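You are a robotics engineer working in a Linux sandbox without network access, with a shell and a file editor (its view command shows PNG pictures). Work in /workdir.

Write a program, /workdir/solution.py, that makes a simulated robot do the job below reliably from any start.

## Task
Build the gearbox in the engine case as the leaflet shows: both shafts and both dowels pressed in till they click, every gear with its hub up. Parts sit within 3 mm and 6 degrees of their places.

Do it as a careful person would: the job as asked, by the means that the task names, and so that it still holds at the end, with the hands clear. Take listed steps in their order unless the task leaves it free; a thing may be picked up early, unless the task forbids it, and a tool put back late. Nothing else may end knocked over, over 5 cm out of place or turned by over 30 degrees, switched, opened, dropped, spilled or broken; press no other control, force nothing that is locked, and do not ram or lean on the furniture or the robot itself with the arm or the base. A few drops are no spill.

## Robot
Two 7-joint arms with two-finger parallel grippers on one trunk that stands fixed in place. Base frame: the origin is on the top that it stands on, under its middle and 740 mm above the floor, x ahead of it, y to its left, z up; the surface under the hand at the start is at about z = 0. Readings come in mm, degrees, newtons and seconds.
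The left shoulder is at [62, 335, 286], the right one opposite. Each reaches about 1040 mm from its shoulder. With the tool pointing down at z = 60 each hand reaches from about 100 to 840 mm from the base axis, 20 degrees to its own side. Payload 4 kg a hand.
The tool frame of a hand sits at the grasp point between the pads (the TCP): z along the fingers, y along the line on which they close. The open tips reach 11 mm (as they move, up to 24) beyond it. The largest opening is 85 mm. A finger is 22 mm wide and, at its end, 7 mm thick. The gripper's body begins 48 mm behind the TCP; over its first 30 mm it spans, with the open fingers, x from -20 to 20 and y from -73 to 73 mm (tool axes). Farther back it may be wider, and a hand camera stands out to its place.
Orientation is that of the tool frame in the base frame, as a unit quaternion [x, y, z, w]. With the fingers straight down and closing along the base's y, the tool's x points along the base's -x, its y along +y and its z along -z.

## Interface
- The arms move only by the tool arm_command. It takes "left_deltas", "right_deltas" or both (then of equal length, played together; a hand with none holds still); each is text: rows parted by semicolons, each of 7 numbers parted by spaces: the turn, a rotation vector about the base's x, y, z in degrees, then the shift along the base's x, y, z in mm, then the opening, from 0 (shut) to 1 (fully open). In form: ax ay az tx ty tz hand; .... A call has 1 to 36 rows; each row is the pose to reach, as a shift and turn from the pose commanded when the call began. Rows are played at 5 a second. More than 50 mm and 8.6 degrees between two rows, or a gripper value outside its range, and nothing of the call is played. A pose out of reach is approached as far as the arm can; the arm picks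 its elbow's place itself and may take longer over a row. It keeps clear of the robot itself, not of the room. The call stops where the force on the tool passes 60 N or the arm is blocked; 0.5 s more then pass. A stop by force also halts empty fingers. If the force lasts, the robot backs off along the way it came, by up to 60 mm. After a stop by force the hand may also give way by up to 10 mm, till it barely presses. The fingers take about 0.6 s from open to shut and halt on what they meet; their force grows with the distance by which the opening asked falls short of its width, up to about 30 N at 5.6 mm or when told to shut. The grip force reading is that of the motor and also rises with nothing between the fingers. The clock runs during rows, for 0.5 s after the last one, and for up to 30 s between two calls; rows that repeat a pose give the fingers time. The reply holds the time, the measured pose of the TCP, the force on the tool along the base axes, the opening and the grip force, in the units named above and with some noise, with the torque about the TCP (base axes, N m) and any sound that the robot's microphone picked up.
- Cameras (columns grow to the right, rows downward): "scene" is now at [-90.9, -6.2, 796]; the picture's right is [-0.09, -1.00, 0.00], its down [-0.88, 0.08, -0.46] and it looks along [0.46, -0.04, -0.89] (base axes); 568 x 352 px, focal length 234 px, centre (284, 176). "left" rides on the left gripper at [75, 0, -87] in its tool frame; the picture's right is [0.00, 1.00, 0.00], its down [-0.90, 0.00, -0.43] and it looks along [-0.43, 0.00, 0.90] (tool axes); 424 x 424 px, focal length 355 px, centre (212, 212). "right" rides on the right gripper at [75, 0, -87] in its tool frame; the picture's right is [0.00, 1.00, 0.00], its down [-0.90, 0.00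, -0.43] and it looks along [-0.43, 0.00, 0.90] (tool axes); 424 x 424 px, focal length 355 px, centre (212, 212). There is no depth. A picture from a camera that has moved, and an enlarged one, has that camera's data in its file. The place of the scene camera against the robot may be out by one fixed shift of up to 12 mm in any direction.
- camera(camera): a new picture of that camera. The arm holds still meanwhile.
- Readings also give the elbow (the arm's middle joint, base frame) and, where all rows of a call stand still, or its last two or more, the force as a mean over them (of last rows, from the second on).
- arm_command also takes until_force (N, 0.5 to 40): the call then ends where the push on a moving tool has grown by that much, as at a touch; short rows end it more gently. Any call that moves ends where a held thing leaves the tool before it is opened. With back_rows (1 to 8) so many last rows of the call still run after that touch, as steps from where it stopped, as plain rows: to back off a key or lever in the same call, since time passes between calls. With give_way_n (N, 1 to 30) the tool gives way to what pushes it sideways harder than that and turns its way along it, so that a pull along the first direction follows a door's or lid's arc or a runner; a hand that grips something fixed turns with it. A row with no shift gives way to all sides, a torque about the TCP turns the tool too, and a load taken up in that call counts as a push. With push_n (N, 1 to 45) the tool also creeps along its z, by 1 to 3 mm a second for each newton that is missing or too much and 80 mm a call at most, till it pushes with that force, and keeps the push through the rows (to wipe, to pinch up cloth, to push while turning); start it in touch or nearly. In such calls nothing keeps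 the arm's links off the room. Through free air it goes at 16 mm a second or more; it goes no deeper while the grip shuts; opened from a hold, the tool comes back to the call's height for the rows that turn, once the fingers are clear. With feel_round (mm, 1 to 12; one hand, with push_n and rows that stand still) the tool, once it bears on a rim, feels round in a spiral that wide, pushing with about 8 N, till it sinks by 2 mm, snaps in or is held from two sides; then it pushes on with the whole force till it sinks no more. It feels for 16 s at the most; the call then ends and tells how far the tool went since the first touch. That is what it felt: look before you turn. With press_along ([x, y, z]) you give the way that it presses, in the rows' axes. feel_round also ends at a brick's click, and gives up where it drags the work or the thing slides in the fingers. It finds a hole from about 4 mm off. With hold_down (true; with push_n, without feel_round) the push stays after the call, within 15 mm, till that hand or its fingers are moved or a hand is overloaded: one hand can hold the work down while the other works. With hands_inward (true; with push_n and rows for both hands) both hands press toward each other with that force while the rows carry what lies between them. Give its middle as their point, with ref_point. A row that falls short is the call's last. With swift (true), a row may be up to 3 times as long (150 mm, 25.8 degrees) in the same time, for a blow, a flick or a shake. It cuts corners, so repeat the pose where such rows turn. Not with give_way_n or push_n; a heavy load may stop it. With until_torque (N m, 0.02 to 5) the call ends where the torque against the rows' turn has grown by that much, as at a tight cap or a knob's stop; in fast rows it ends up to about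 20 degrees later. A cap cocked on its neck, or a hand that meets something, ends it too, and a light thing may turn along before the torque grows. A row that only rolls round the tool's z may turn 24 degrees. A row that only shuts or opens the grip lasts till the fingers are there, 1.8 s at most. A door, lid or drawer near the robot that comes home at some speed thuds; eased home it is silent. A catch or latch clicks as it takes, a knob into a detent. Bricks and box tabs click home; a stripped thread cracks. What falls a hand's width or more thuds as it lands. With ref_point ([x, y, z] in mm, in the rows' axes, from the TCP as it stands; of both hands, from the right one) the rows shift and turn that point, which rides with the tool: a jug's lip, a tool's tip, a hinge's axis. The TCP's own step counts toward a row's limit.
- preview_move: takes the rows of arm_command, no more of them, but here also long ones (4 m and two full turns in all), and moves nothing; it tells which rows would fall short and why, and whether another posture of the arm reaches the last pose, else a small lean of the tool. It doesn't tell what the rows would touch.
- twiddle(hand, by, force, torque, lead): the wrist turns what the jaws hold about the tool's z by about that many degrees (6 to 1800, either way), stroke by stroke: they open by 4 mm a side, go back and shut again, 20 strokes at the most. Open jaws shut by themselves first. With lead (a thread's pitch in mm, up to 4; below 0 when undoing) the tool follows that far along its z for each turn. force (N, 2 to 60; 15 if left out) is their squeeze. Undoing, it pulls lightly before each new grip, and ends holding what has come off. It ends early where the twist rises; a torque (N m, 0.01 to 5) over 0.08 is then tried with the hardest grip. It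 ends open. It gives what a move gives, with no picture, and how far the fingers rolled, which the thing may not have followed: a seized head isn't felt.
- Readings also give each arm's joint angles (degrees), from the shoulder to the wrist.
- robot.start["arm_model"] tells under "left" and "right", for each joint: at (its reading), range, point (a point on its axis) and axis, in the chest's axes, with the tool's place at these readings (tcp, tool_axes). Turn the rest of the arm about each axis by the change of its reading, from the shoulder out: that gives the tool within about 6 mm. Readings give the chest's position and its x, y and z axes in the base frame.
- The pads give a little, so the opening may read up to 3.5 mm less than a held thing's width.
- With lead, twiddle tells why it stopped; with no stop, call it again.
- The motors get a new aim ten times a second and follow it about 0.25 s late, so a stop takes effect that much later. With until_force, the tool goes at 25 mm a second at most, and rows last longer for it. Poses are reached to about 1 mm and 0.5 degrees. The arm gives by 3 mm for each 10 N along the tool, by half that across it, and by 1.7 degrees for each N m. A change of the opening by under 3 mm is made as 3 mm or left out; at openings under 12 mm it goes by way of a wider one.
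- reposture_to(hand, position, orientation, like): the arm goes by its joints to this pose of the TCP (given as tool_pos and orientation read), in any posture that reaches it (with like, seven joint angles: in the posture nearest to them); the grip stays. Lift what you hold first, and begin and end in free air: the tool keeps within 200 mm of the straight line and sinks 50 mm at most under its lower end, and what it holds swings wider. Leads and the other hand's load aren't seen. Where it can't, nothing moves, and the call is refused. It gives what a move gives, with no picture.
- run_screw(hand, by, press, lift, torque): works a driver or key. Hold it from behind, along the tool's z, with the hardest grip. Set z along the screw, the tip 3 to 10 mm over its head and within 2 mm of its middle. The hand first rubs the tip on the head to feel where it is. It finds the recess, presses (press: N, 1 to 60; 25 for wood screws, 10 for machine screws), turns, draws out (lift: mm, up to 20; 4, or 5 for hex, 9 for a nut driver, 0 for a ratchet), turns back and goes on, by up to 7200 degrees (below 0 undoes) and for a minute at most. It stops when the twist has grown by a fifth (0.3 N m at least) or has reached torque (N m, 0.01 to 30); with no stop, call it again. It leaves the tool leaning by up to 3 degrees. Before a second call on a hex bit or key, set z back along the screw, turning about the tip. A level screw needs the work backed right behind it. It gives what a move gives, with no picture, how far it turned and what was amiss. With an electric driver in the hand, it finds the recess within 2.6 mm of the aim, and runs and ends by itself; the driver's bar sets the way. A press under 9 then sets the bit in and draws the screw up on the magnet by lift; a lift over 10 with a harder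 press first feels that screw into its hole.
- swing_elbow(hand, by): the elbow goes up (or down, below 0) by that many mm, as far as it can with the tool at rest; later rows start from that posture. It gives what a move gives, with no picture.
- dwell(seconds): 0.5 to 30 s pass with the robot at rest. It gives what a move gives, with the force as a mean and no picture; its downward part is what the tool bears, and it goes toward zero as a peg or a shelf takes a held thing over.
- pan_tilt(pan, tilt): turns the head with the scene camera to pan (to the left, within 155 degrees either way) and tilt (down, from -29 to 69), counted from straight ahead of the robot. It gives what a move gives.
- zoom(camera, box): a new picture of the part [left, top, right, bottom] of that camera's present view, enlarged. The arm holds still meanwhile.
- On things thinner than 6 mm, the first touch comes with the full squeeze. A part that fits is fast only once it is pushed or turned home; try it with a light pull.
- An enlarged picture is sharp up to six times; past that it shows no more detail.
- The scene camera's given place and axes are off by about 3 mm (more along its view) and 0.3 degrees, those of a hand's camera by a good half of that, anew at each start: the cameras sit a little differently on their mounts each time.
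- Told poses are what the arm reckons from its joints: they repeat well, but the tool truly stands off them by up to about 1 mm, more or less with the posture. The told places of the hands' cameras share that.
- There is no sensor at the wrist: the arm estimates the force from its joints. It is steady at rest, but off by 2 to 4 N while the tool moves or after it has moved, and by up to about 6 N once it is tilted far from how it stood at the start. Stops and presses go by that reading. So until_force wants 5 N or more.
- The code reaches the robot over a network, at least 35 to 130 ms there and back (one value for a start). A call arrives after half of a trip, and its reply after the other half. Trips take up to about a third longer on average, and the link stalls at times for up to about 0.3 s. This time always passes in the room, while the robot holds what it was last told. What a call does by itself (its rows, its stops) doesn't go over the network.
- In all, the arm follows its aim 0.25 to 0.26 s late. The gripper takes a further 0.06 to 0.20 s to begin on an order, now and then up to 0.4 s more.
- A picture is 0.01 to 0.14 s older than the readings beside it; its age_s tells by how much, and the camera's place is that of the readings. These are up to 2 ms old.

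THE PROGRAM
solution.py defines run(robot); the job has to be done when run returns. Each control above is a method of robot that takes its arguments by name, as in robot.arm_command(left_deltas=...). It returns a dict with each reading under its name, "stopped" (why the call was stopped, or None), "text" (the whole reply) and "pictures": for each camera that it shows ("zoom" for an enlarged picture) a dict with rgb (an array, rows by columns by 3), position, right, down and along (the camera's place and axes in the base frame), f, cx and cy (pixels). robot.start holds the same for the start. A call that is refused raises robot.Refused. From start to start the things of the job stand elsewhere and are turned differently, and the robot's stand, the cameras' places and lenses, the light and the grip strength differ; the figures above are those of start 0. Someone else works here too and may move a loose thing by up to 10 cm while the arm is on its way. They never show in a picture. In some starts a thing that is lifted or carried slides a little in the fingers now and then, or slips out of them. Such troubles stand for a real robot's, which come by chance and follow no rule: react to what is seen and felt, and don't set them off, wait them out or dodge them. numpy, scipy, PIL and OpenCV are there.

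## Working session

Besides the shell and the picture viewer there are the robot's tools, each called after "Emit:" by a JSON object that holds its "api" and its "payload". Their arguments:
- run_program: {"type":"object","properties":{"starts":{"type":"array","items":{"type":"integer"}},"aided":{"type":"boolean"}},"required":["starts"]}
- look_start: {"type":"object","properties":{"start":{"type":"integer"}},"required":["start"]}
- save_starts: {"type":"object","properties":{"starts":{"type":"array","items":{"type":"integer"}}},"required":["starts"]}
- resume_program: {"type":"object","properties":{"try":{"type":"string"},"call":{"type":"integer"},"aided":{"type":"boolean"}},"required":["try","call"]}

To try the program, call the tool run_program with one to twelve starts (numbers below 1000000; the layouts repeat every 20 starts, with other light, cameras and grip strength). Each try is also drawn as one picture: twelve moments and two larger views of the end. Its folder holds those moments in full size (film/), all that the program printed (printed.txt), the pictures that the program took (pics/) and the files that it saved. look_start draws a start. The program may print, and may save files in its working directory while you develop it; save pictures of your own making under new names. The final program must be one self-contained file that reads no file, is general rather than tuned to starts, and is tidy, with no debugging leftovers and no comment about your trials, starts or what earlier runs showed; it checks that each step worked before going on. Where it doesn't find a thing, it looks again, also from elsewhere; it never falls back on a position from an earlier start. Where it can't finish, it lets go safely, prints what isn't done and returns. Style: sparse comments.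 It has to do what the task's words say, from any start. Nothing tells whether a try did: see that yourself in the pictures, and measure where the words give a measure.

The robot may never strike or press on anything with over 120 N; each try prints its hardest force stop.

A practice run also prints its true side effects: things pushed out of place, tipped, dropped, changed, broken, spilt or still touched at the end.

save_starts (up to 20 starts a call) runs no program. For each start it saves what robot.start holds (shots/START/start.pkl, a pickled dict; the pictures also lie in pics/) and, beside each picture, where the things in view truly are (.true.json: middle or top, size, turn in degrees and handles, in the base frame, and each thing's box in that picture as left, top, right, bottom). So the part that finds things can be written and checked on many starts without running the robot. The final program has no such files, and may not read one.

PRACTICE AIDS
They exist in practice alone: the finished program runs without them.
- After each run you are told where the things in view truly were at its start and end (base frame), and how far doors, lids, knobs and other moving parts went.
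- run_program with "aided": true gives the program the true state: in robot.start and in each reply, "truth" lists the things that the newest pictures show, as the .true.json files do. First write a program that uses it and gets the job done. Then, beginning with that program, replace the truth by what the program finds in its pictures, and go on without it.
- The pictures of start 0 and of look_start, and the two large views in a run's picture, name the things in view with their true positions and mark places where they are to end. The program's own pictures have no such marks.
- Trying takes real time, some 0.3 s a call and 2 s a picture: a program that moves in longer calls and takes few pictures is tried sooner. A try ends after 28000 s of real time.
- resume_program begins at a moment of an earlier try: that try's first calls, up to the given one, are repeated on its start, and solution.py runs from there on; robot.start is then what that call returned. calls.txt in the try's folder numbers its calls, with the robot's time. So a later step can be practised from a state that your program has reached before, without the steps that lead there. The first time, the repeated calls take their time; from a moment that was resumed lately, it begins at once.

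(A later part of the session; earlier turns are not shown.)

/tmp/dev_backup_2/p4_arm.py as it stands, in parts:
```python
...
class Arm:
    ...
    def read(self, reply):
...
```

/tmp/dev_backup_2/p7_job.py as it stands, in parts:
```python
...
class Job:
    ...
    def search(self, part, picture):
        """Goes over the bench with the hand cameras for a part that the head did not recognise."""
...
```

View /workdir/runs/055_start225/film.png

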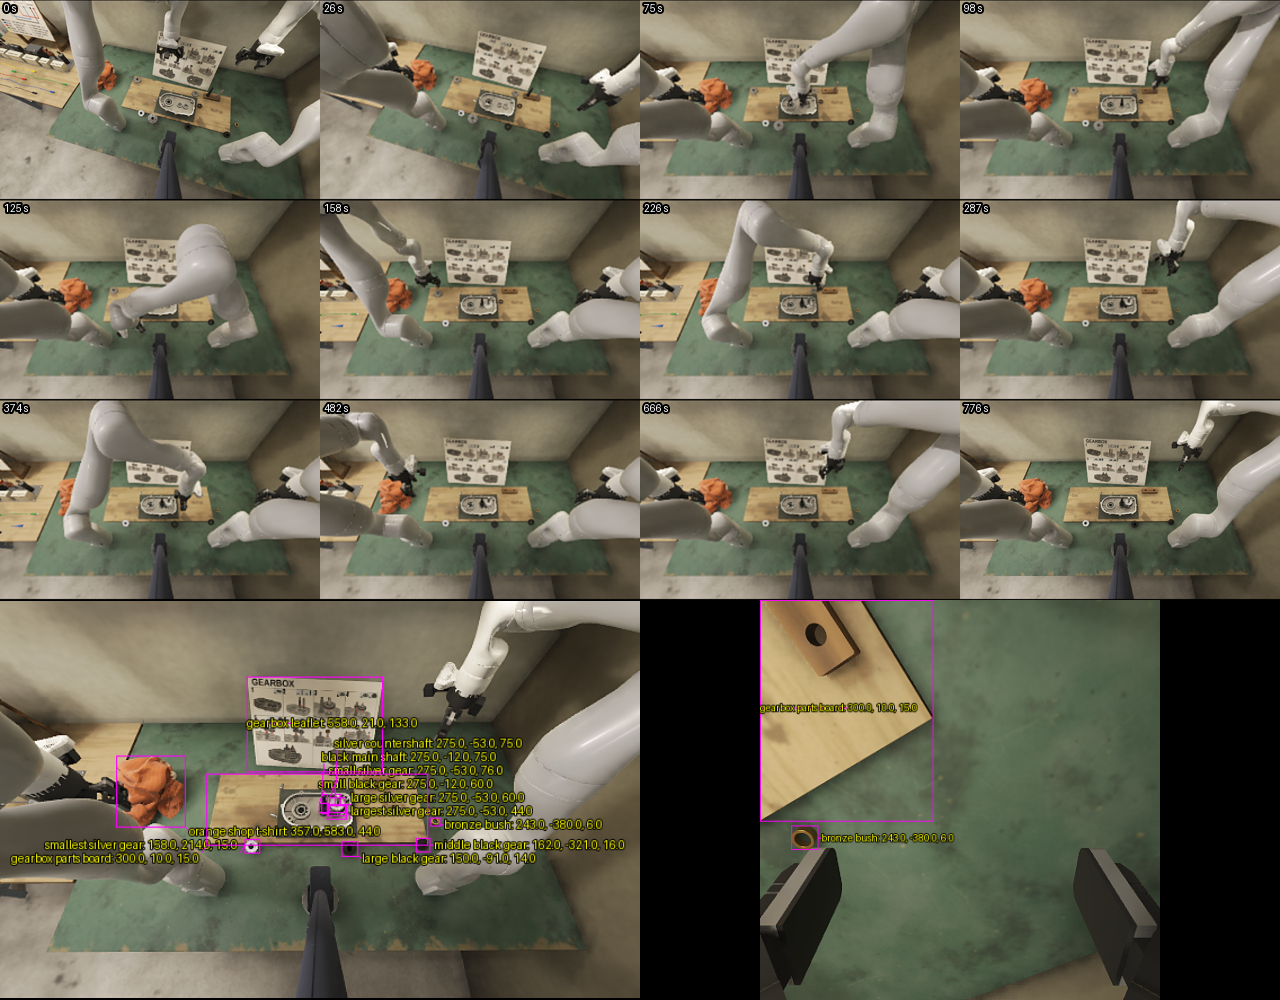

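View /workdir/runs/055_start225/o143_examine.jpg

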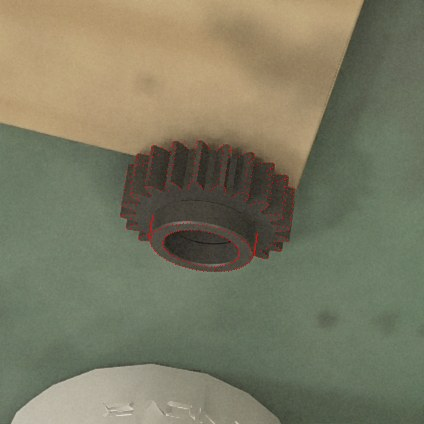

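```bash
cd /workdir && cat dev/p5_bench.py; cat dev/p3_vision.py
```

```text
# ---------------------------------------------------------------- the bench and what lies on it

class Part:
    def __init__(self, name, shape, place, level):
        self.name, self.shape = name, shape
        self.seat = Pose(np.r_[place, level].astype(float), np.eye(3))
        self.pose = self.lost_at = None
        self.fitted = False
        self.tried = []
        self.misses = self.fumbles = 0
        self.pressed_in = isinstance(shape, Shaft) or shape is DOWEL
        self.entry = BOSS_TOP if shape is DOWEL else DECK if self.pressed_in else SHAFT_TOP


def tilt_of(pose):
    return angle(pose.axis, Z)


def covers(outline, pose, point, margin=0.0):
    corners = cv2.convexHull(outline[:, :2].astype(np.float32))
    return cv2.pointPolygonTest(corners, tuple(pose.local(point)[:2].tolist()), True) > -margin


def outdone(picture, shape, fit):
    """Whether a gear of another size fits better in the same place."""
    rivals = [gear for gear in SILVER + BLACK if gear is not shape and isinstance(shape, Gear) and fit.score < .72]
    return any(polish(picture, gear, fit.pose, SLACK).score > fit.score + .05 for gear in rivals)


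def likely_places(view, shape, middle):
    rough = sweep(view, shape, middle, tilts(13, 26), peaks=10, cell=2)
    return [shape.middle(fit.pose) for fit in distinct(rough, shape, 12)[:6]]


def peaks_of(field, view, middle, least, apart):
    """Points at the height of the view's middle where a field over the view is high, highest first."""
    found = []
    while len(found) < 8 and field.max() > least:
        place = cv2.minMaxLoc(field)[3]
        found.append(view.lift(place, middle[2]))
        cv2.circle(field, place, int(apart * view.density(middle)), -1, -1)
    return found


def busy_spots(view, middle):
    """Where edges run in all directions, as they do on a gear."""
    edges = view.directions(.7)
    every, real, imag = (cv2.GaussianBlur(field, (0, 0), 8 * view.density(middle))
                         for field in (np.abs(edges), edges.real.copy(), edges.imag.copy()))
    return peaks_of(every - np.hypot(real, imag), view, middle, .15, 35)


def fine_detail(view):
    logs = np.log(view.rgb + 12)
    return cv2.GaussianBlur(logs, (0, 0), .8) - cv2.GaussianBlur(logs, (0, 0), 6)


def novelty(view, earlier):
    """High on the edges that none of the earlier views has; lower where a part hid the ground in them."""
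    now, around, edges = fine_detail(view), np.ones((3, 3)), np.abs(view.edges(.7))
    excess = np.min([np.maximum(now - cv2.dilate(then, around), cv2.erode(then, around) - now).max(2)
                     for then in map(fine_detail, earlier)], 0)
    return np.clip(10 * excess - .3, 0, 1) * edges / (edges + 4 * FAINT ** 2) * view.mask * (.3 + .7 * earlier[0].mask)


def steel_spots(view, middle):
    """Where small patches of bright bare steel show."""
    warm, green, bright = tints(cv2.GaussianBlur(view.rgb, (0, 0), 1))
    table = green > np.percentile(green, 90) - .03
    steel = (np.clip((.07 - green) / .05, 0, 1) * np.clip((.33 - warm + np.median(warm[table])) / .12, 0, 1)
             * np.clip((bright - np.median(bright[table]) + .1) / .25, 0, 1) * view.mask)
    near, far = (cv2.GaussianBlur(steel, (0, 0), size * view.density(middle)) for size in (3, 14))
    return peaks_of(near - 2 * far, view, middle, .1, 14)


Record = namedtuple('Record', 'picture board case')
SLACK = 4, 4, 3, 5, 5, 5


class Bench:
    def __init__(self):
        self.board = self.case = self.leaflet = None
        self.parts = [Part(*step) for step in STEPS]
        self.mistakes = []

    def loose(self):
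        return [part for part in self.parts if not part.fitted]

    def pose_of(self, part):
        return self.case @ part.seat if part.fitted else part.pose

    def at_seat(self, part, pose):
        """Whether a part stands at its seat, or at least in it if it is one to be pressed home."""
        off = part.shape.middle(pose) - part.shape.middle(self.case @ part.seat)
        upright = tilt_of(pose) < 6 or part.shape.two_way and tilt_of(pose) > 174
        return upright and np.hypot(*off[:2]) < 3 and abs(off[2]) < 8

    def obscure(self, part):
        """Whether a part shows poorly as it lies: in the case, or as a gear on its edge."""
        on_edge = isinstance(part.shape, Gear) and abs(part.pose.axis[2]) < .5
        return on_edge or covers(CASE_HULL, self.case, part.shape.middle(part.pose), part.shape.radius)

    def bodies(self, without=(), swell=1.0):
        return [self.pose_of(part).at(piece * [swell, swell, 1]) for part in self.parts
                if part not in without and self.pose_of(part) for piece in part.shape.pieces()]

    def known(self, without=()):
        """The bodies that a search for other parts has to overlook."""
        return [self.leaflet.at(LEAFLET_SHEET), *self.bodies(without, 1.12)]

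    def shift(self, by):
        self.board, self.case, self.leaflet = (pose.shifted(by) for pose in (self.board, self.case, self.leaflet))
        for part in self.parts:
            part.pose = part.pose and part.pose.shifted(by)

    def ground(self, point, margin=0.0):
        if covers(CASE_WALL, self.case, point):
            return self.case.p[2] + CASE_FLOOR
        return max([0] + [solid[:, 2].max() for solid in (BOARD_BLOCK, MAT_BLOCK, RACK_BLOCK)
                          if covers(solid, self.board, point, margin)])

    def above_ground(self, shape, pose, leeway=5):
        return all(point[2] > self.ground(point, -3) - leeway for point in pose.at(shape.hull))

    def in_rack(self, pose, eye):
        foot = eye + (pose.p - eye) * (RACK_FLOOR - eye[2]) / (pose.p - eye)[2]
        return tilt_of(pose) < 20 and np.linalg.norm(self.board.at(RACK_HOLES) - foot, axis=1).min() < 9

    def rested(self, shape, pose, eye, most=np.inf):
        """Slides a fitted pose along the line of sight till the part stands on what is under it."""
        middle = shape.middle(pose)
        level = self.ground(middle, shape.radius / 2)
        if isinstance(shape, Shaft):
            level = RACK_FLOOR if self.in_rack(pose, eye) else self.ground(pose.p)
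        elif 9 < tilt_of(pose) % 90 < 81:
            level = min(self.ground(point, -2) for point in pose.at(shape.hull))
        lowest = pose.at(shape.hull)[:, 2].min()
        if abs(lowest - level) > most or lowest > level + 4 and covers(CASE_HULL, self.case, middle, shape.radius / 2):
            level = max(lowest, min(level, self.ground(middle, -shape.radius)))
        return pose.shifted((level - lowest) * (middle - eye) / (middle - eye)[2])

    def settled(self, picture, shape, pose):
        """A fitted pose put to rest; one that is nearly level is fitted again as quite level."""
        level = np.round(pose.axis[2]) * Z if abs(pose.axis[2]) > .7 else unit(pose.axis * [1, 1, 0])
        if angle(pose.axis, level) < (4 if self.above_ground(shape, pose, 2) else 10):
            pose = Pose(shape.middle(pose) - level * shape.height / 2, swing(pose.axis, level) @ pose.R)
            doubt = max(shape.height / 8, 45 / shape.radius, 5) if level[2] else 5 + shape.radius / 3
            pose = self.rested(shape, pose, picture.pose.p, doubt)
            return refine(picture, shape, pose, [2, 2, .05, .03, .03, 3], (1, .5, .3)).pose
        return self.rested(shape, pose, picture.pose.p, 2 + 15 / shape.radius)

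    def find_board(self, picture):
        middle = np.array([330.0, 0, 6])
        view = picture.warped(middle, -Z, .5, (620, 320))
        rough = sweep(view, BOARD, middle, [turn(Z, a) for a in np.arange(-102, -77, 1.0)])[0]
        return refine(picture, BOARD, rough.pose, [15, 15, 15, .3, .3, 2], (8, 4, 2, 1))

    def find_case(self, picture):
        middle = self.board.at([0, 0, 14 + CASE.height / 2])
        view = picture.warped(middle, -Z, 1, (330, 220))
        rough = sweep(view, CASE, middle, [self.board.R @ turn(Z, a) for a in range(-40, 41, 2)])[0]
        return refine(picture, CASE, rough.pose, [5, 5, .1, .05, .05, 2], (2, 1, .6))

    def find_leaflet(self, picture):
        middle = self.board.at([0, 210, LEAFLET.height / 2])
        view = picture.warped(middle, -Z, .7, (400, 130))
        rough = sweep(view, LEAFLET, middle, [self.board.R @ turn(Z, a) for a in np.arange(-15, 15.1, .5)])[0]
        return refine(picture, LEAFLET, rough.pose, [5, 5, .1, .1, .1, 2], (3, 2, 1))

    def rule_out(self, part):
        self.mistakes.append((part.shape, part.shape.middle(part.pose)))
        part.pose = None

    def mistaken(self, shape, point):
        return any(s is shape and np.linalg.norm((point - place)[:2]) < 12 for s, place in self.mistakes)

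    def recognise(self, picture, shape, places, least, within=5, attitudes=None, guess=None):
        """The best pose of a shape near one of the places, if it fits well enough."""
        best = Fit(least, None)
        for place in filter(picture.faces, places):
            fit = find(picture, shape, place, within, SLACK, attitudes, guess)
            if isinstance(shape, Shaft) and tilt_of(fit.pose) < 20:
                # Seen along its length, a shaft tells little of how far away it is.
                fit = polish(picture, shape, self.rested(shape, fit.pose, picture.pose.p), SLACK)
            if (fit.score > best.score and looks_right(picture, shape, fit) and not outdone(picture, shape, fit)
                    and not self.mistaken(shape, shape.middle(self.rested(shape, fit.pose, picture.pose.p)))):
                best = fit
            if best.score > .7:
                break
        return best.pose

    def scan(self, picture, centre, half, wanted):
        """Looks for the wanted parts, lying as parts mostly do, within half (along y and x) of a point."""
        middle, picture, missing = np.r_[centre[:2], 16], picture.without([]), list(wanted)

        def overview():
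            return picture.warped(middle, -Z, 1.3, half)

        def settle(part, pose):
            part.pose = pose
            missing.remove(part)
            picture.hide(pose.at(part.shape.hull * [1.15, 1.15, 1]))

        def claim(part, places, least, within=5):
            attitudes = part.shape.attitudes()[:1 + part.shape.two_way]
            pose = self.recognise(picture, part.shape, places, least, within, attitudes)
            if pose:
                settle(part, self.rested(part.shape, pose, picture.pose.p))

        for part in [part for part in missing if part.pose and picture.sees(part.shape.middle(part.pose))]:
            if polish(picture, part.shape, part.pose, [2, 2, 1, 2, 2, 3]).score > (.35 if part.shape is DOWEL else .55):
                settle(part, part.pose)
        for part in [part for part in missing if isinstance(part.shape, Shaft)]:
            claim(part, self.board.at(RACK_HOLES) + Z * Shaft.height / 2, .45)
        picture = picture.without([*map(self.case.at, CASE_POSTS), *self.known(wanted)])
        by_size = [part for shape in (*SILVER, *BLACK, BUSH) for part in missing if part.shape is shape]
        for part in by_size:
            claim(part, likely_places(overview(), part.shape, middle), .66)
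        picture.hide(self.case.at(CASE_HULL))
        for part in [part for part in by_size if not part.pose]:
            claim(part, busy_spots(overview(), middle), .5, 22)
        spots = steel_spots(overview(), middle)
        for part in [part for part in missing if part.shape is DOWEL]:
            while spots and part in missing:
                claim(part, [spots.pop(0)], .55 if picture.pose.p[2] < HEAD_LEVEL else .45 if part.pose else .35)

    def levels(self, shape, point):
        """Heights at which the middle of a fallen part may be."""
        return self.ground(point) + np.linspace(6, max(shape.height / 2, 32), 3)

    def record(self, picture):
        return Record(picture.without(self.known()), self.board, self.case)

    def changes(self, picture, record, shape, centre, half):
        """For each spot that has changed since the record, places on the line of sight where a part may lie."""
        middle = np.r_[centre[:2], 24]
        earlier = [record.picture.moved(now @ then.inverse())
                   for now, then in ((self.board, record.board), (self.case, record.case))]
        view, *earlier = (p.warped(middle, -Z, 1.3, half) for p in (picture.without(self.known()), *earlier))
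        size = np.hypot(shape.radius, shape.height / 2)
        field = cv2.GaussianBlur(novelty(view, earlier), (0, 0), .55 * size)
        return [[view.lift(view.project(spot), level) for level in self.levels(shape, spot)]
                for spot in peaks_of(field, view, middle, min(.12, 2.2 / size), 1.5 * size)[:4]]

# ---------------------------------------------------------------- vision

Fit = namedtuple('Fit', 'score pose')
FAINT, HUE_WEIGHT = .07, 2.5
HEAD_LEVEL = 600


class Picture:
    def __init__(self, rgb, pose, f, centre):
        self.rgb, self.pose, self.f, self.centre = rgb.astype(np.float32), pose, f, np.array(centre, float)
        self.mask = np.ones(rgb.shape[:2], np.float32)
        self.slopes = {}

    @classmethod
    def of(cls, shot, shift=0):
        pose = Pose(shot['position'] + shift, np.column_stack([shot['right'], shot['down'], shot['along']]))
        return cls(shot['rgb'], pose, shot['f'], (shot['cx'] - .5, shot['cy'] - .5))

    def project(self, points):
        local = self.pose.local(points)
        return self.centre + self.f * local[..., :2] / local[..., 2:]

    def ray(self, pixel):
        return self.pose.R @ np.r_[(np.asarray(pixel) - self.centre) / self.f, 1]

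    def lift(self, pixel, z):
        ray = self.ray(pixel)
        return self.pose.p + ray * (z - self.pose.p[2]) / ray[2]

    def density(self, point):
        return self.f / self.pose.local(point)[2]

    def hide(self, points):
        """Leaves the part of the picture that a convex body covers out of all matching."""
        ahead = points[self.pose.local(points)[:, 2] > 10]
        if len(ahead) > 2:
            cv2.fillConvexPoly(self.mask, cv2.convexHull(self.project(ahead).round().astype(np.int32)), 0)

    def without(self, bodies):
        other = Picture(self.rgb, self.pose, self.f, self.centre)
        other.mask = self.mask.copy()
        for body in bodies:
            other.hide(body)
        return other

    def moved(self, motion):
        """The picture that the camera would have taken had it been moved along with the things."""
        other = self.without([])
        other.pose = motion @ self.pose
        return other

    def shows(self, pixels):
        return sample(self.mask, pixels) > .99

    def faces(self, point):
        pixel = self.project(point)
        return self.pose.local(point)[2] > 10 and (pixel > 0).all() and (pixel < self.mask.shape[::-1]).all()

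    def sees(self, point):
        return self.faces(point) and self.shows(self.project([point]))[0]

    def colour(self, points):
        u, v = self.project(points).T
        return np.stack([map_coordinates(self.rgb[..., c], [v, u], order=1, mode='nearest') for c in range(3)], -1)

    def warped(self, point, along, density, half):
        """The same view, turned to look along a direction and cut to +-half mm round a point."""
        R = swing(self.pose.axis, along) @ self.pose.R if along[2] > -.999 else np.array([-Y, -X, -Z]).T
        local = (point - self.pose.p) @ R
        size = np.ceil(np.broadcast_to(half, 2) * density).astype(int)
        f = density * local[2]
        centre = size - f * local[:2] / local[2]
        source = np.array([[self.f, 0, self.centre[0]], [0, self.f, self.centre[1]], [0, 0, 1]])
        target = np.array([[f, 0, centre[0]], [0, f, centre[1]], [0, 0, 1]])
        shrink = self.density(point) / density
        rgb = cv2.GaussianBlur(self.rgb, (0, 0), .4 * shrink) if shrink > 1.5 else self.rgb
        warp = source @ self.pose.R.T @ R @ np.linalg.inv(target), tuple(2 * size + 1)
        rgb = cv2.warpPerspective(rgb, *warp, None, cv2.INTER_CUBIC | cv2.WARP_INVERSE_MAP, cv2.BORDER_REPLICATE)
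        view = Picture(np.clip(rgb, 0, 255), Pose(self.pose.p, R), f, centre)
        view.mask = cv2.warpPerspective(self.mask, *warp, None, cv2.INTER_NEAREST | cv2.WARP_INVERSE_MAP)
        return view

    def edges(self, blur):
        """Squared gradient of the log colours as complex numbers, so that light and dark sides count alike."""
        blur = max(round(blur * 2) / 2, .7)
        if blur not in self.slopes:
            logs = np.log(self.rgb + 12)
            smooth = cv2.GaussianBlur(logs + HUE_WEIGHT * (logs - logs.mean(2, keepdims=True)), (0, 0), blur)
            slope = cv2.Scharr(smooth, -1, 1, 0) + 1j * cv2.Scharr(smooth, -1, 0, 1)
            self.slopes[blur] = ((slope * np.float32(np.hypot(blur, .8) / 13)) ** 2).mean(2)
        return self.slopes[blur]

    def directions(self, blur):
        edges = self.edges(blur)
        return edges * self.mask / (np.abs(edges) + FAINT ** 2)

    def trace(self, contour, pose):
        """Points of a contour in the base frame, their pixels and the normals there."""
        points = pose.at(contour[:, :3])
        pixels = self.project(points)
        ahead = self.project(points + .05 * contour[:, 3:] @ pose.R.T) - pixels
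        return points, pixels, unit(ahead[:, ::-1] * [1, -1] + 1e-12)


def score_of(fit):
    return fit.score


def sample(field, pixels):
    return map_coordinates(field, [pixels[..., 1], pixels[..., 0]], order=1)


def doubled(normals):
    return (normals[:, 0] - 1j * normals[:, 1]) ** 2


def alignment(picture, contour, pose, blur):
    """For each point of a contour that shows, how well an edge of the picture runs along it."""
    _, pixels, normals = picture.trace(contour, pose)
    seen = picture.shows(pixels)
    edges = sample(picture.edges(blur * picture.density(pose.p)), pixels[seen])
    return (edges * doubled(normals[seen])).real / (np.abs(edges) + FAINT ** 2)


def agreement(picture, shape, pose):
    """How much of the shape's contour lies on edges of the picture: 0 for none, near 1 for all."""
    contour = shape.contour(pose.local(picture.pose.p))
    along = alignment(picture, contour, pose, .2)
    return along.sum() / max(len(along), shape.least_seen * len(contour))


def extent(pixels, density):
    """A weight for the length of a contour: of two that fit as well, the one that explains more is likelier."""
    return np.sqrt(len(np.unique(np.round(pixels / density) @ [1, 1j])))


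def sweep(view, shape, middle, turns, peaks=1, cell=1, within=None):
    """Slides the shape over the whole view in each attitude and lists the best places, best first."""
    field = cv2.GaussianBlur(view.directions(.7).view(np.float32).reshape(*view.rgb.shape[:2], 2), (0, 0), .7 * cell)
    field = np.ascontiguousarray(field[::cell, ::cell])
    found = []
    for R in turns:
        pose = Pose(middle - R[:, 2] * shape.height / 2, R)
        eye = pose.local(view.pose.p)
        _, pixels, normals = view.trace(shape.sketch(eye), pose)
        corner = np.floor(pixels.min(0))
        cells = np.round((pixels - corner) / cell).astype(int)
        if (cells.max(0)[::-1] >= field.shape[:2]).any():
            continue
        stencil = np.zeros(cells.max(0)[::-1] + 1, np.complex64)
        np.add.at(stencil, (cells[:, 1], cells[:, 0]), doubled(normals).conj() / len(cells))
        scores = cv2.matchTemplate(field, stencil.view(np.float32).reshape(*stencil.shape, 2), cv2.TM_CCORR)
        weight = shape.trust(eye) * extent(pixels, view.density(middle))
        allowed = within and cv2.circle(np.zeros(scores.shape, np.uint8), (corner / cell).astype(int).tolist(),
                                        int(within * view.density(middle) / cell), 1, -1)
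        for _ in range(peaks):
            _, best, _, place = cv2.minMaxLoc(scores, allowed)
            shift = (cell * np.array(place) - corner) / view.density(middle)
            found.append(Fit(best * weight, pose.shifted(view.pose.R[:, :2] @ shift)))
            cv2.circle(scores, place, 20 // cell, -1, -1)
    return sorted(found, key=score_of, reverse=True)


def distinct(fits, shape, spacing):
    kept = []
    for fit in fits:
        if all(np.linalg.norm(shape.middle(fit.pose) - shape.middle(k.pose)) > spacing for k in kept):
            kept.append(fit)
    return kept


def edge_pull(picture, shape, pose, reach):
    """How the nearest edges draw on a contour, as normal equations for a shift and a turn of its pose."""
    density = picture.density(pose.p)
    span = max(reach * density, 1.0)
    steps = np.linspace(-2, 2, 17)
    points, pixels, normals = picture.trace(shape.contour(pose.local(picture.pose.p)), pose)
    across = pixels[:, None] + span * steps[:, None] * normals[:, None]
    edge = (sample(picture.edges(span / 3), across) * doubled(normals)[:, None]).real.clip(0)
    pull = (edge * np.exp(-steps ** 2)) ** 1.5 + 1e-12
    offset = pull @ steps / pull.sum(1)
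    strength = edge.max(1)
    weight = picture.shows(pixels) * strength / (strength + FAINT ** 2) / (1 + (2 * offset) ** 2)
    weight /= max(span / 20, .05 * density) ** 2 * len(weight)
    local = picture.pose.local(points)
    push = np.c_[normals, -(normals * local[:, :2]).sum(1) / local[:, 2]] @ picture.pose.R.T
    push *= picture.f / local[:, 2:]
    J = np.hstack([push, np.cross(points - pose.p, push)])
    return J.T * weight @ np.c_[J, 1.3 * offset * span]


def refine(picture, shape, pose, slack, reaches=(1.2, .6, .3), others=()):
    """Draws the contour onto the nearest edges. The slack holds the doubt in x, y, z (mm) and their turns (deg)."""
    start, pictures = pose, (picture, *others)
    doubt = np.r_[slack[:3], np.radians(slack[3:])]
    for reach in np.repeat(reaches, 3):
        system = sum(edge_pull(view, shape, pose, reach) for view in pictures)
        gone = np.r_[pose.p - start.p, Rotation.from_matrix(pose.R @ start.R.T).as_rotvec()]
        change = np.linalg.solve(system[:, :6] + np.diag(doubt ** -2), system[:, 6] - gone / doubt ** 2)
        pose = Pose(pose.p + change[:3], Rotation.from_rotvec(change[3:]).as_matrix() @ pose.R)
    return Fit(np.mean([agreement(view, shape, pose) for view in pictures]), pose)


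def polish(picture, shape, pose, slack):
    """Refines a rough pose; a gear is first turned so that its teeth lie on those in the picture."""
    for reaches in ((1.2, .8), (.8, .5, .3)):
        pose = max((Pose(pose.p, pose.R @ turn(Z, spin)) for spin in shape.spins),
                   key=lambda spun: agreement(picture, shape, spun))
        fit = refine(picture, shape, pose, slack, reaches)
        pose = fit.pose
    return fit


def triangulate(shape, pictures, poses):
    """The best fit of a shaft to two pictures, from the places of its ends in each."""
    ends = [pose.at([[0, 0, 0], [0, 0, shape.height]]) for pose in poses]
    ends[1] = ends[1][::1 if poses[0].axis @ poses[1].axis > 0 else -1]
    eyes = np.array([picture.pose.p for picture in pictures])
    crossings = []
    for seen in zip(*ends):
        rays = unit(np.array(seen) - eyes)
        across = np.eye(3) - rays[:, :, None] * rays[:, None]
        crossings.append(np.linalg.solve(across.sum(0), np.einsum('nij,nj->i', across, eyes)))
    middle, axis = np.mean(crossings, 0), unit(crossings[1] - crossings[0])
    guesses = [*poses, *(Pose(middle - way * shape.height / 2, swing(Z, way)) for way in (axis, -axis))]
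    fits = [refine(pictures[0], shape, guess, [4] * 6, (1.5, 1, .6, .3), pictures[1:]) for guess in guesses]
    return max(fits, key=score_of)


def tints(rgb):
    """Warmth, greenness and brightness of colours."""
    r, g, b = np.moveaxis(np.log(rgb + 12), -1, 0)
    return r - b, g - (r + b) / 2, (r + g + b) / 3


def looks_right(picture, shape, fit):
    """Tells the bush and the shafts by their colour, and a dowel from ribs and holes by its sheen."""
    pose = fit.pose
    if shape is BUSH:
        return tints(np.median(picture.colour(pose.at(cylinder(10.2, shape.height))), 0))[0] > .35
    if isinstance(shape, Shaft) and pose.axis[2] > .97:
        own, usual = np.median(picture.colour(pose.at(cylinder(2, 45, 55, 65))), 0), np.median(picture.rgb, (0, 1))
        return (tints(own)[2] < tints(usual)[2] - .5) == (shape is MAIN_SHAFT)
    if shape is DOWEL and picture.pose.p[2] < HEAD_LEVEL and fit.score < .72:
        sheen = shape.sheen(pose.local(picture.pose.p))
        return abs(pose.axis[2]) < .5 and alignment(picture, sheen, pose, .4).sum() > .4 * len(sheen)
    return True


def find(picture, shape, middle, within, slack, attitudes=None, guess=None):
    """The best fit of a part whose middle lies within so many mm of the line of sight to a point."""
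    def merit(fit):
        eye = fit.pose.local(picture.pose.p)
        pixels = picture.trace(shape.contour(eye), fit.pose)[1]
        level = fit.pose.axis[2] > .997 or shape.two_way and abs(fit.pose.axis[2]) < .15
        odds = shape.trust(eye) * (shape.level_bias if level else 1) * (1 if looks_right(picture, shape, fit) else .5)
        return fit.score * odds * extent(pixels, picture.density(fit.pose.p))

    sight = unit(middle - picture.pose.p)
    view = picture.warped(middle, sight, min(picture.density(middle), 2.0),
                          np.hypot(shape.radius, shape.height / 2) * 1.15 + within)
    rough = [fit.pose for turns in attitudes or shape.attitudes()
             for fit in sweep(view, shape, middle, turns, within=within + 3)[:2]]
    best = max((polish(picture, shape, pose, slack) for pose in rough + [guess] * bool(guess)), key=merit)
    if isinstance(shape, Gear):
        # Leaning as far to the other side of the line of sight, a round thing looks much the same.
        flip = swing(best.pose.axis, turn(sight, 180) @ best.pose.axis)
        mirrored = polish(picture, shape, pivoted(best.pose, shape.middle(best.pose), flip), slack)
        best = max(best, mirrored, key=lambda fit: merit(fit) * (7 + abs(fit.pose.axis[2])))
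    return best
```

```bash
cd /workdir && cat dev/vt.py dev/sub.py; ./lg.sh 055_start225 19 26 | head -40;  ./lg.sh 055_start225 84 89 | head -40; ./lg.sh 055_start225 284 372 | grep -v "~ find 0.[0-3]" | grep -v " \. " | head -60
```

```text
import sys,glob,pickle,time
src=''.join(open('/workdir/dev/'+f).read() for f in sorted(__import__('os').listdir('/workdir/dev')) if f[0]=='p' and f[1].isdigit())
exec(compile(src,'lib','exec'))
from PIL import Image
np.set_printoptions(suppress=True,precision=2,linewidth=200)
NAMES={'largest silver gear':SILVER[0],'large silver gear':SILVER[1],'small silver gear':SILVER[2],'smallest silver gear':SILVER[3],'small black gear':BLACK[0],'middle black gear':BLACK[1],'large black gear':BLACK[2],'bronze bush':BUSH,'hollow dowel':DOWEL,'black main shaft':MAIN_SHAFT,'silver countershaft':COUNTERSHAFT}
def overlay(pic,items,scale=1,gamma=.7):
    im=(255*(pic.rgb/255)**gamma).astype(np.uint8); im=cv2.resize(im,None,fx=scale,fy=scale,interpolation=cv2.INTER_CUBIC)
    for sh,pose in items:
        _,px,_=pic.trace(sh.contour(pose.local(pic.pose.p)),pose)
        for u in px:
            if np.abs(u).max()<1e4: cv2.circle(im,tuple(((u+.5)*scale-.5).round().astype(int)),1,(255,0,0),-1)
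    return im
def grid(ims,cols,out='/tmp/m.png'):
    h=max(i.shape[0] for i in ims); w=max(i.shape[1] for i in ims); M=np.zeros((h*((len(ims)+cols-1)//cols),w*cols,3),np.uint8)
    for k,i in enumerate(ims): M[k//cols*h:k//cols*h+i.shape[0],k%cols*w:k%cols*w+i.shape[1]]=i
    Image.fromarray(M).save(out)
import json
def truth(start,extra=()):
    T=list(extra)
    for f in glob.glob('/workdir/shots/%d/pics/*.true.json'%(start%20)):
        d=json.load(open(f)); T+=d if isinstance(d,list) else d.get('things',[])
    out=[]
    for t in T:
        if not any(o['name']==t['name'] and np.linalg.norm(np.subtract(o['centre'],t['centre']))<5 for o in out): out.append(t)
    return out
def surveys():
    for f in sorted(glob.glob('/workdir/runs/*_start*/survey.pkl')):
        c=pickle.load(open(f,'rb')); n=int(f.split('start')[1].split('/')[0]); yield n,Picture.of(c),truth(n,c.get('truth',()))
SHAPES = [CASE, MAIN_SHAFT, COUNTERSHAFT, *SILVER, *BLACK, BUSH, DOWEL, BOARD, LEAFLET, PADS]
class Fake:
    def __init__(s,n): s.start=pickle.load(open('/workdir/shots/%d/start.pkl'%n,'rb'))
def fits(run):
    out=[]
    for d in pickle.load(open(glob.glob('/workdir/runs/%s*/fits.pkl'%run)[0],'rb')):
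        rgb=cv2.imdecode(d['rgb'],1); p=Picture(rgb,Pose(*d['pose']),d['f'],d['centre']); p.mask=np.unpackbits(d['mask'])[:rgb.shape[0]*rgb.shape[1]].reshape(rgb.shape[:2]).astype(np.float32)
        d['pic']=p; d['shape']=SHAPES[d['shape']]; d['fit']=Fit(d['fit'][0],Pose(*d['fit'][1])); d['tool']=Pose(*d['tool']); d['start']=Pose(*d['start']) if len(d['start'])==2 else np.array(d['start']); out.append(d)
    return out
def state(run,n):
    d=glob.glob('/workdir/runs/%s*'%run)[0]; s=pickle.load(open(d+'/state%03d.pkl'%n,'rb')); P=lambda t: t and Pose(*t)
    job=Job(Fake(int(d.split('start')[1])%20)); b=job.bench; b.board,b.case,b.leaflet=P(s['board']),P(s['case']),P(s['leaflet'])
    for p,(pose,f) in zip(b.parts,s['parts']): p.pose,p.fitted=P(pose),f
    for a,v in zip(job.arms,s['arms']):
        a.pose,a.aim,a.hold,a.joints,a.width,a.opening=P(v['pose']),P(v['aim']),P(v['hold']),v['joints'],v['width'],v['opening']; a.load=None if v['load'] is None else b.parts[v['load']]
    job.arm=job.arms[s['active']]; job.truth=s['truth']; return job
def mosaic(run,n):
    c=pickle.load(open(glob.glob('/workdir/runs/%s*'%run)[0]+'/mosaic%03d.pkl'%n,'rb')); return Picture(c['rgb'],Pose(*c['pose']),c['f'],c['centre'])
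def shots(run,point,lo=0,hi=10**6,hand=True):
    "pictures of a run that show a point"
    d=glob.glob('/workdir/runs/%s*'%run)[0]
    for f in sorted(glob.glob(d+'/pics/*.png')):
        n=int(f.split('/')[-1].split('_')[0])
        if not lo<=n<=hi: continue
        j=json.load(open(f[:-4]+'.json'))
        if hand!=(j['position'][2]<600): continue
        j['rgb']=np.array(Image.open(f).convert('RGB')); j['position']=np.array(j['position']); p=Picture.of(j)
        u=p.project(point)
        if p.pose.local(point)[2]>30 and (u>40).all() and (u<np.array(p.rgb.shape[1::-1])-40).all(): yield n,p
import glob
def sub(old, new, count=1):
    hits=[(f,open(f).read()) for f in sorted(glob.glob('/workdir/dev/p[1-9]_*.py'))+['/workdir/dev/trace.py']]
    hits=[(f,s) for f,s in hits if old in s]
    assert sum(s.count(old) for f,s in hits)==count,(old,[(f,s.count(old)) for f,s in hits])
    for f,s in hits: open(f,'w').write(s.replace(old,new))
def between(a, b, new):
    hits=[(f,open(f).read()) for f in sorted(glob.glob('/workdir/dev/p[1-9]_*.py'))]
    hits=[(f,s) for f,s in hits if a in s]; assert len(hits)==1 and hits[0][1].count(a)==1,(a,[f for f,s in hits])
    f,s=hits[0]; i=s.index(a); j=s.index(b,i+1) if b else len(s); open(f,'w').write(s[:i]+new+s[j:])
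 19 29.8 > align 
 20 43.4 . rep r [ 347.4 -338. 279.9] az65 t0.4 F [-0.5 -0.7 -0.1] w 85.1 
 21 46.7 . rep r [291.4 1.8 242.9] az150 t0.2 F [ 0.5 -0.9 -0.7] w 85.1 
 22 47.7 . arm r [291.6 1.5 242.9] az150 t0.4 F [ 0.5 -0.9 -1. ] w 85.1 
 23 47.7 ~ refine 0.86 [275.9 -11.5 26.6] moved [-2.9 -0.3 -0.4] tilt 0.0
 23 47.7 black main shaft (array([ 391.5, -179.4, 71. ]), 0)
 23 47.7 silver countershaft (array([ 391.2, -239.1, 71.1]), 1)
 23 47.7 largest silver gear (array([143.5, 132.6, 14.5]), 13)
 23 47.7 large silver gear (array([392.6, 325.6, 20.3]), 1)
 23 47.7 small black gear (array([ 307. , -140.8, 20.2]), 1)
 23 47.7 small silver gear (array([390.8, -99.3, 20.3]), 1)
 23 47.7 middle black gear (array([ 163.6, -321.5, 16.4]), 32)
 23 47.7 smallest silver gear (array([157.9, 213.5, 15.5]), 25)
 23 47.7 large black gear (array([151.2, -91.4, 13.7]), 16)
 23 47.7 bronze bush (array([ 245. , -380.3, 6. ]), 2)
 23 47.7 first dowel (array([373.4, 134.7, 17.8]), 86)
 23 47.7 second dowel (array([262.5, 154. , 17.1]), 91)
 23 47.7 case [275.9 -11.5 14. ] scene [-1.1 -0.2 -3.6] lens [array([ 74.1, -0.1, -88.4]), array([ 73.9, 0.8, -86.9])]
 23 47.7 > advance black main shaft
 24 51.2 . arm r [ 391.3 -179.6 184.3] az90 t0.1 F [ 0.6 -0.3 -1.2] w 50.4 
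 24 51.2 > examine black main shaft
 25 51.2 ~ find 0.85 [ 390.2 -180.5 69.8] moved [-1.3 -1.1 -1.2] tilt 0.1
 25 51.2 ~ polish 0.85 [ 390.2 -180.5 69.6] moved [-0. -0.5 -1.4] tilt 0.1
 25 51.2 ~ refine 0.85 [ 390.2 -180.1 71. ] moved [-0. -0. -0.] tilt 0.0
 25 51.2 = True t0
 26 57.9 . arm r [ 390.3 -180.2 184.6] az90 t0.1 F [-0.1 0.5 -1.7] w 30.4 
 26 57.9 = grasp 3.4 right [ 390.2 -180.1 84.5] w 16 open 30
 84 159.3 . arm l [392.6 326. 80.5] az0 t0.2 F [-0.4 -0.5 2.5] w 85.1 
 84 159.3 > examine large silver gear
 85 159.3 ~ find 0.08 [398. 329.5 22.2] moved [5.4 3.9 1.9] tilt 88.6
 85 159.3 ~ find 0.07 [401.1 328.2 28.9] moved [ 4. 2.6 -0.3] tilt 88.5
 85 159.3 ~ find 0.09 [403.9 331.4 5.2] moved [15.8 5.8 -6.2] tilt 157.7
 85 159.3 = False None
 86 159.3 ~ find 0.15 [423.3 346.2 15.3] moved [-2.4 -0.9 -0.7] tilt 34.9
 86 159.3 ~ find 0.77 [351.4 269.1 19.3] moved [5.7 7.3 3.3] tilt 0.3
 87 166.4 . arm l [336.6 269.4 230.3] az0 t0.3 F [ 0.7 -0.7 0.3] w 85.1 
 87 166.4 > examine large silver gear
 88 166.4 ~ find 0.95 [352. 269.5 19.4] moved [-0.1 0. -0.8] tilt 0.4
 88 166.4 ~ refine 0.95 [352.1 269.5 20. ] moved [-0. -0. -0.] tilt 0.0
 88 166.4 = True t0
 89 170.1 . arm l [352.2 269.9 79.9] az0 t0.2 F [-1. 1.7 0.6] w 66.4 
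 89 170.1 = grasp 5.8 left [352.1 269.5 33.6] w 52 open 66
284 562.1 ~ find 0.41 [ 253.6 -120.9 32. ] moved [ -1.9 -13.9 -0.3] tilt 98.3
284 562.1 ~ find 0.40 [ 253.7 -122.2 40.5] moved [ -1.7 -13.2 -1.6] tilt 98.3
284 562.1 ~ find 0.57 [ 250.9 -113.7 25.1] moved [-4.5 -8.7 2.6] tilt 82.0
284 562.1 ~ polish 0.33 [ 251.1 -113.2 21.9] moved [ 0.3 0.5 -3.2] tilt 81.3
284 562.1 ~ polish 0.34 [ 251.5 -113.2 21.9] moved [ 0.6 0.5 -3.3] tilt 81.2
284 562.1 ~ polish 0.34 [ 251.9 -113.1 21.4] moved [ 1. 0.7 -3.8] tilt 80.9
284 562.1 ~ polish 0.37 [ 251.4 -113. 20.8] moved [ 0.5 0.7 -4.3] tilt 80.8
284 562.1 ~ polish 0.39 [ 251.2 -112.9 19.8] moved [ 0.3 0.8 -5.4] tilt 80.3
284 562.1 ~ polish 0.34 [ 251.8 -113. 21.1] moved [ 0.9 0.7 -4. ] tilt 80.9
284 562.1 = False None
285 562.1 TROUBLE the middle black gear is not where it was
285 562.1 > recover middle black gear
286 569.9 > survey 
296 579.2 > search middle black gear
300 596.5 > examine middle black gear
301 596.5 ~ find 0.41 [253.2 -95. 26. ] moved [-15.1 2.3 1. ] tilt 94.7
301 596.5 ~ find 0.44 [251.1 -95.9 38.3] moved [-11.2 -0.2 0.3] tilt 95.0
301 596.5 ~ find 0.44 [249.1 -96.8 49.7] moved [-7.1 -2.8 -1.3] tilt 95.0
301 596.5 = False None
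304 606.8 > examine middle black gear
305 606.8 ~ find 0.46 [ 380.5 -222. 39.2] moved [-8.4 14.8 3.2] tilt 88.6
305 606.8 ~ find 0.40 [ 364.1 -233.2 51.3] moved [-16.5 -0.5 2.3] tilt 91.5
305 606.8 = False None
309 619.1 > examine middle black gear
310 619.1 ~ find 0.50 [172.4 127. 9.5] moved [ 3. -3.1 3.5] tilt 101.6
310 619.1 ~ find 0.50 [170.1 127.2 20.4] moved [ 5.1 -0.8 1.4] tilt 101.6
310 619.1 ~ polish 0.52 [170. 126.8 21.3] moved [-0.2 -0.3 0.9] tilt 101.7
310 619.1 ~ polish 0.52 [170. 127.5 21. ] moved [-0.1 0.4 0.6] tilt 101.7
310 619.1 ~ polish 0.51 [170.1 127.3 20.8] moved [-0.1 0.1 0.4] tilt 101.7
310 619.1 ~ polish 0.51 [170.1 127.5 20.8] moved [-0.1 0.3 0.4] tilt 101.6
310 619.1 ~ polish 0.51 [170.1 127.6 20.6] moved [-0. 0.5 0.2] tilt 101.5
310 619.1 ~ polish 0.51 [170.1 127.4 20.6] moved [-0. 0.3 0.2] tilt 101.7
310 619.1 ~ find 0.51 [167.8 126.2 31.8] moved [ 7.1 0.4 -0.2] tilt 101.6
310 619.1 ~ polish 0.53 [168. 126.1 30.9] moved [ 0.2 -0.1 -0.9] tilt 101.8
310 619.1 ~ polish 0.52 [168. 126.4 30.8] moved [ 0.2 0.2 -1. ] tilt 101.7
310 619.1 ~ polish 0.52 [168.1 126.2 30.5] moved [ 0.3 0. -1.3] tilt 101.7
310 619.1 ~ polish 0.51 [168.1 126.3 30.5] moved [ 0.3 0.1 -1.3] tilt 101.6
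310 619.1 ~ polish 0.51 [168.2 126.3 30.2] moved [ 0.3 0.1 -1.6] tilt 101.5
310 619.1 ~ polish 0.51 [168. 126.4 30.9] moved [ 0.2 0.2 -0.9] tilt 101.7
310 619.1 = False None
313 629.6 > examine middle black gear
314 629.6 ~ find 0.76 [ 161.7 -320.6 11.4] moved [-1.9 0.8 5.4] tilt 32.0
314 629.6 ~ find 0.74 [ 162.2 -320.2 15.1] moved [-1.4 1.3 -3.9] tilt 32.5
314 629.6 = False None
323 653.7 ~ refine 0.83 [276.1 -11.4 26.4] moved [ 0.3 -0.1 -0.6] tilt 0.0
372 775.4 middle black gear None
372 775.4 smallest silver gear (array([157.9, 213.5, 15.5]), 25)
372 775.4 large black gear (array([151.2, -91.4, 13.7]), 16)
372 775.4 bronze bush (array([ 245. , -380.3, 6. ]), 2)
372 775.4 first dowel (array([373.4, 134.7, 17.8]), 86)
372 775.4 second dowel (array([262.5, 154. , 17.1]), 91)
372 775.4 case [276.1 -11.4 13.4] scene [-1.1 -0.2 -3.6] lens [array([ 74.1, -0.1, -88.4]), array([ 73.9, 0.8, -86.9])]
372 775.4 > advance middle black gear
372 775.4 TROUBLE the middle black gear cannot be found
372 775.4 Traceback (most recent call last):
```

```bash
cd /workdir && cp -r dev /tmp/dev_backup_3 && cat > /tmp/sc.py <<'E'
import glob,re,collections
rows=[]
for f in sorted(glob.glob('/workdir/runs/0[2-5]*/log.txt')):
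    L=open(f).read().split('\n')
    for i,l in enumerate(L):
        m=re.search(r'> examine (.*)',l)
        if not m or '> spot' not in L[i-1]: continue
        fs=[]
        for x in L[i+1:]:
            k=re.search(r'~ find (\S+) \[(.*?)\] moved \[(.*?)\] tilt (\S+)',x)
            if k: fs.append((float(k[1]),[float(v) for v in k[2].split()],[float(v) for v in k[3].split()],float(k[4])))
            if re.search(r' = (True|False)',x): res=x; break
        if not fs: continue
        b=max(fs,key=lambda t:t[0]); rows.append((f.split('/')[-2],l.split()[0],m[1].strip(),b,re.sub(r'\s+',' ',res.split('=',1)[1])))
print(len(rows))
import numpy as np
for kind in ('black gear','silver gear','bush','dowel','shaft'):
    s=np.array([r[3][0] for r in rows if kind in r[2] and 'True' in r[4]]); print(kind,len(s),np.percentile(s,[0,1,5,25,50]).round(2))
for r in rows:
    if .4<r[3][0]<.66: print(r[0],r[1],r[2],r[3],r[4][:90])
E
python3 /tmp/sc.py
```

```text
1528
black gear 268 [0.52 0.57 0.66 0.78 0.85]
silver gear 351 [0.75 0.78 0.81 0.85 0.88]
bush 86 [0.67 0.86 0.91 0.94 0.97]
dowel 420 [0.55 0.58 0.74 0.8  0.84]
shaft 345 [0.58 0.66 0.74 0.81 0.83]
025_start48 285 first dowel (0.51, [385.1, -132.1, 37.4], [-3.9, -4.0, 4.7], 31.3)  False 
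025_start48 317 first dowel (0.51, [436.4, -131.9, -5.2], [-2.6, 16.0, -21.0], 89.7)  False 
025_start48 367 first dowel (0.6, [319.0, -11.7, 32.9], [-0.5, 0.5, 3.4], 87.0)  True TRUE [313.0, -14.0, 24.0] t90 err [6. 2.2 8.9]
025_start48 383 first dowel (0.58, [318.2, -11.8, 35.2], [-0.8, 0.0, 2.3], 86.2)  True TRUE [313.0, -14.0, 24.0] t90 err [5.9 1.4 6. ]
025_start48 399 first dowel (0.58, [319.2, -12.6, 28.9], [-1.2, 1.5, 8.6], 91.6)  True TRUE [313.0, -14.0, 24.0] t90 err [6.2 1.6 4.9]
025_start52 348 large black gear (0.62, [276.2, -57.7, 39.8], [-0.2, 0.7, 1.1], 42.7)  True TRUE [276.0, -58.0, 39.0] t43 err [ 0.4 0.3 -0.3]
025_start52 648 second dowel (0.57, [339.8, 5.0, 32.9], [-0.7, -7.9, -2.4], 44.2)  True TRUE [361.0, 9.0, 24.0] t90 err [-21.2 -4. 8.9]
025_start52 664 second dowel (0.58, [340.2, 16.3, 39.6], [1.8, 9.9, -3.1], 39.8)  True TRUE [361.0, 9.0, 24.0] t90 err [-20.8 7.3 15.6]
025_start52 685 second dowel (0.56, [338.4, 24.9, 18.1], [-1.3, 10.3, -11.7], 17.9)  True TRUE [361.0, 9.0, 24.0] t90 err [-22.6 15.9 -5.9]
025_start54 359 first dowel (0.6, [287.8, 34.2, 55.9], [3.3, 0.7, -5.4], 95.2)  True TRUE [319.0, 40.0, 38.0] t90 err [-31.2 -5.8 17.9]
025_start54 382 first dowel (0.46, [272.2, 28.0, 45.6], [-13.8, -7.2, -0.6], 91.9)  False 
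025_start54 436 first dowel (0.55, [318.5, 55.3, 38.0], [-6.0, 2.1, 0.1], 95.6)  True TRUE [319.0, 40.0, 38.0] t90 err [-0.5 15.3 -0. ]
025_start54 455 first dowel (0.57, [318.9, 40.6, 39.5], [1.5, -8.9, 9.6], 88.6)  True TRUE [319.0, 40.0, 38.0] t90 err [-0. 0.6 1.5]
025_start54 477 first dowel (0.65, [313.6, 52.9, 36.0], [-6.5, 13.3, 6.3], 67.6)  True TRUE [312.0, 58.0, 24.0] t90 err [ 1.6 -5.1 12. ]
025_start55 194 small black gear (0.41, [392.2, 322.8, 22.2], [4.9, 0.0, 2.4], 125.5)  False 
026_start63 255 bronze bush (0.46, [378.4, -215.3, 40.6], [0.2, -9.0, -1.4], 91.3)  False 
026_start63 315 bronze bush (0.41, [366.4, 110.3, 12.4], [2.9, 8.9, -11.9], 86.5)  False 
026_start63 406 bronze bush (0.46, [397.2, -226.6, 32.2], [-11.8, -12.9, 0.2], 82.0)  False 
026_start65 143 middle black gear (0.63, [159.7, -321.9, 12.9], [4.1, 0.9, 5.2], 32.0)  True TRUE [162.0, -321.0, 16.0] t32 err [-2.3 -0.9 -3.1]
027_start70 68 black main shaft (0.64, [472.4, -7.1, 27.5], [3.5, 5.2, 13.4], 88.3)  True TRUE [470.0, -10.0, 36.0] t89 err [ 2.6 3.3 -12. ]
027_start70 85 black main shaft (0.45, [470.0, -14.3, 12.1], [-4.0, -9.0, -2.1], 3.6)  False 
027_start70 106 black main shaft (0.46, [455.5, -36.3, 32.0], [-8.4, -14.6, 3.6], 81.5)  False 
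027_start71 62 black main shaft (0.47, [329.4, -19.6, 23.1], [-24.1, 18.1, -0.6], 92.7)  False 
027_start71 80 black main shaft (0.6, [350.4, -38.3, 34.9], [5.7, 7.6, 0.5], 99.2)  False 
027_start71 101 black main shaft (0.59, [349.9, -45.4, 17.8], [-20.8, -30.8, 3.1], 95.2)  False 
027_start72 67 black main shaft (0.54, [245.4, -409.9, 13.7], [-1.9, -11.4, 11.5], 89.2)  False 
027_start73 66 black main shaft (0.62, [349.2, -29.6, 45.1], [1.2, -7.9, -5.0], 104.4)  True TRUE [301.0, -34.0, 37.0] t78 err [48.2 4.5 8.3]
027_start73 90 black main shaft (0.58, [351.3, -30.2, 29.9], [-0.2, -2.5, -5.8], 101.8)  True TRUE [302.0, -36.0, 37.0] t78 err [46.4 1.7 17.5]
027_start73 113 black main shaft (0.58, [348.0, -32.7, 47.2], [-2.3, 1.1, 2.6], 91.0)  True TRUE [302.0, -36.0, 37.0] t78 err [44.9 2.6 31.8]
027_start75 61 black main shaft (0.6, [212.9, 155.2, 77.5], [25.8, -24.4, 4.6], 101.1)  False 
028_start70 172 silver countershaft (0.45, [230.9, -124.0, 20.2], [-42.7, -33.2, -3.0], 89.5)  False 
030_start71 143 silver countershaft (0.49, [237.1, -260.7, 19.4], [21.9, -29.6, -9.9], 27.0)  False None
031_start81 207 silver countershaft (0.56, [335.2, -431.8, 81.8], [14.4, 2.4, 11.5], 46.1)  False None
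032_start102 306 large silver gear (0.44, [230.9, 272.0, 29.0], [8.6, 4.7, -0.5], 98.2)  False None
035_start120 102 small black gear (0.46, [474.8, -143.8, 22.9], [13.9, -3.6, -6.3], 75.8)  False None
035_start122 126 small silver gear (0.44, [473.5, 34.2, 13.8], [16.8, -0.0, -6.4], 75.7)  False None
035_start125 140 middle black gear (0.59, [160.3, -322.5, 12.3], [5.0, 0.8, 4.4], 32.1)  True TRUE [162.0, -321.0, 16.0] t32 err [-1.7 -1.5 -3.7] t32
038_start131 418 second dowel (0.65, [303.7, -125.2, 29.0], [-0.9, 0.3, -1.0], 1.6)  False None
038_start140 102 small black gear (0.46, [473.2, -139.4, 14.9], [17.1, -1.1, -5.2], 73.1)  False None
039_start145 142 middle black gear (0.65, [159.3, -321.1, 12.5], [3.1, 0.3, 4.8], 31.7)  True TRUE [162.0, -321.0, 16.0] t32 err [-0.4 0.6 0.4] t32
039_start147 238 large black gear (0.63, [345.1, 126.4, 31.1], [4.1, -1.2, 5.6], 89.8)  True TRUE [346.0, 127.0, 34.0] t90 err [-0.6 -0.2 -0.2] t90
055_start225 142 middle black gear (0.57, [161.3, -320.3, 15.0], [-2.3, 1.2, -1.5], 32.3)  False None
055_start225 170 middle black gear (0.52, [266.8, -112.9, 20.6], [10.4, -7.2, 0.1], 81.7)  True t90
055_start225 192 middle black gear (0.53, [252.2, -114.9, 20.4], [-14.4, -6.3, -1.6], 60.2)  True t60
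055_start225 214 middle black gear (0.44, [250.8, -106.3, 50.5], [-2.2, 14.1, 8.7], 98.0)  False None
055_start225 254 middle black gear (0.53, [176.3, 122.0, 10.2], [10.5, -2.9, -12.6], 82.7)  True t90
055_start225 283 middle black gear (0.57, [250.9, -113.7, 25.1], [-4.5, -8.7, 2.6], 82.0)  False None
055_start231 145 middle black gear (0.65, [152.6, -328.6, 12.8], [-2.0, -0.4, -0.9], 20.8)  True t21
```

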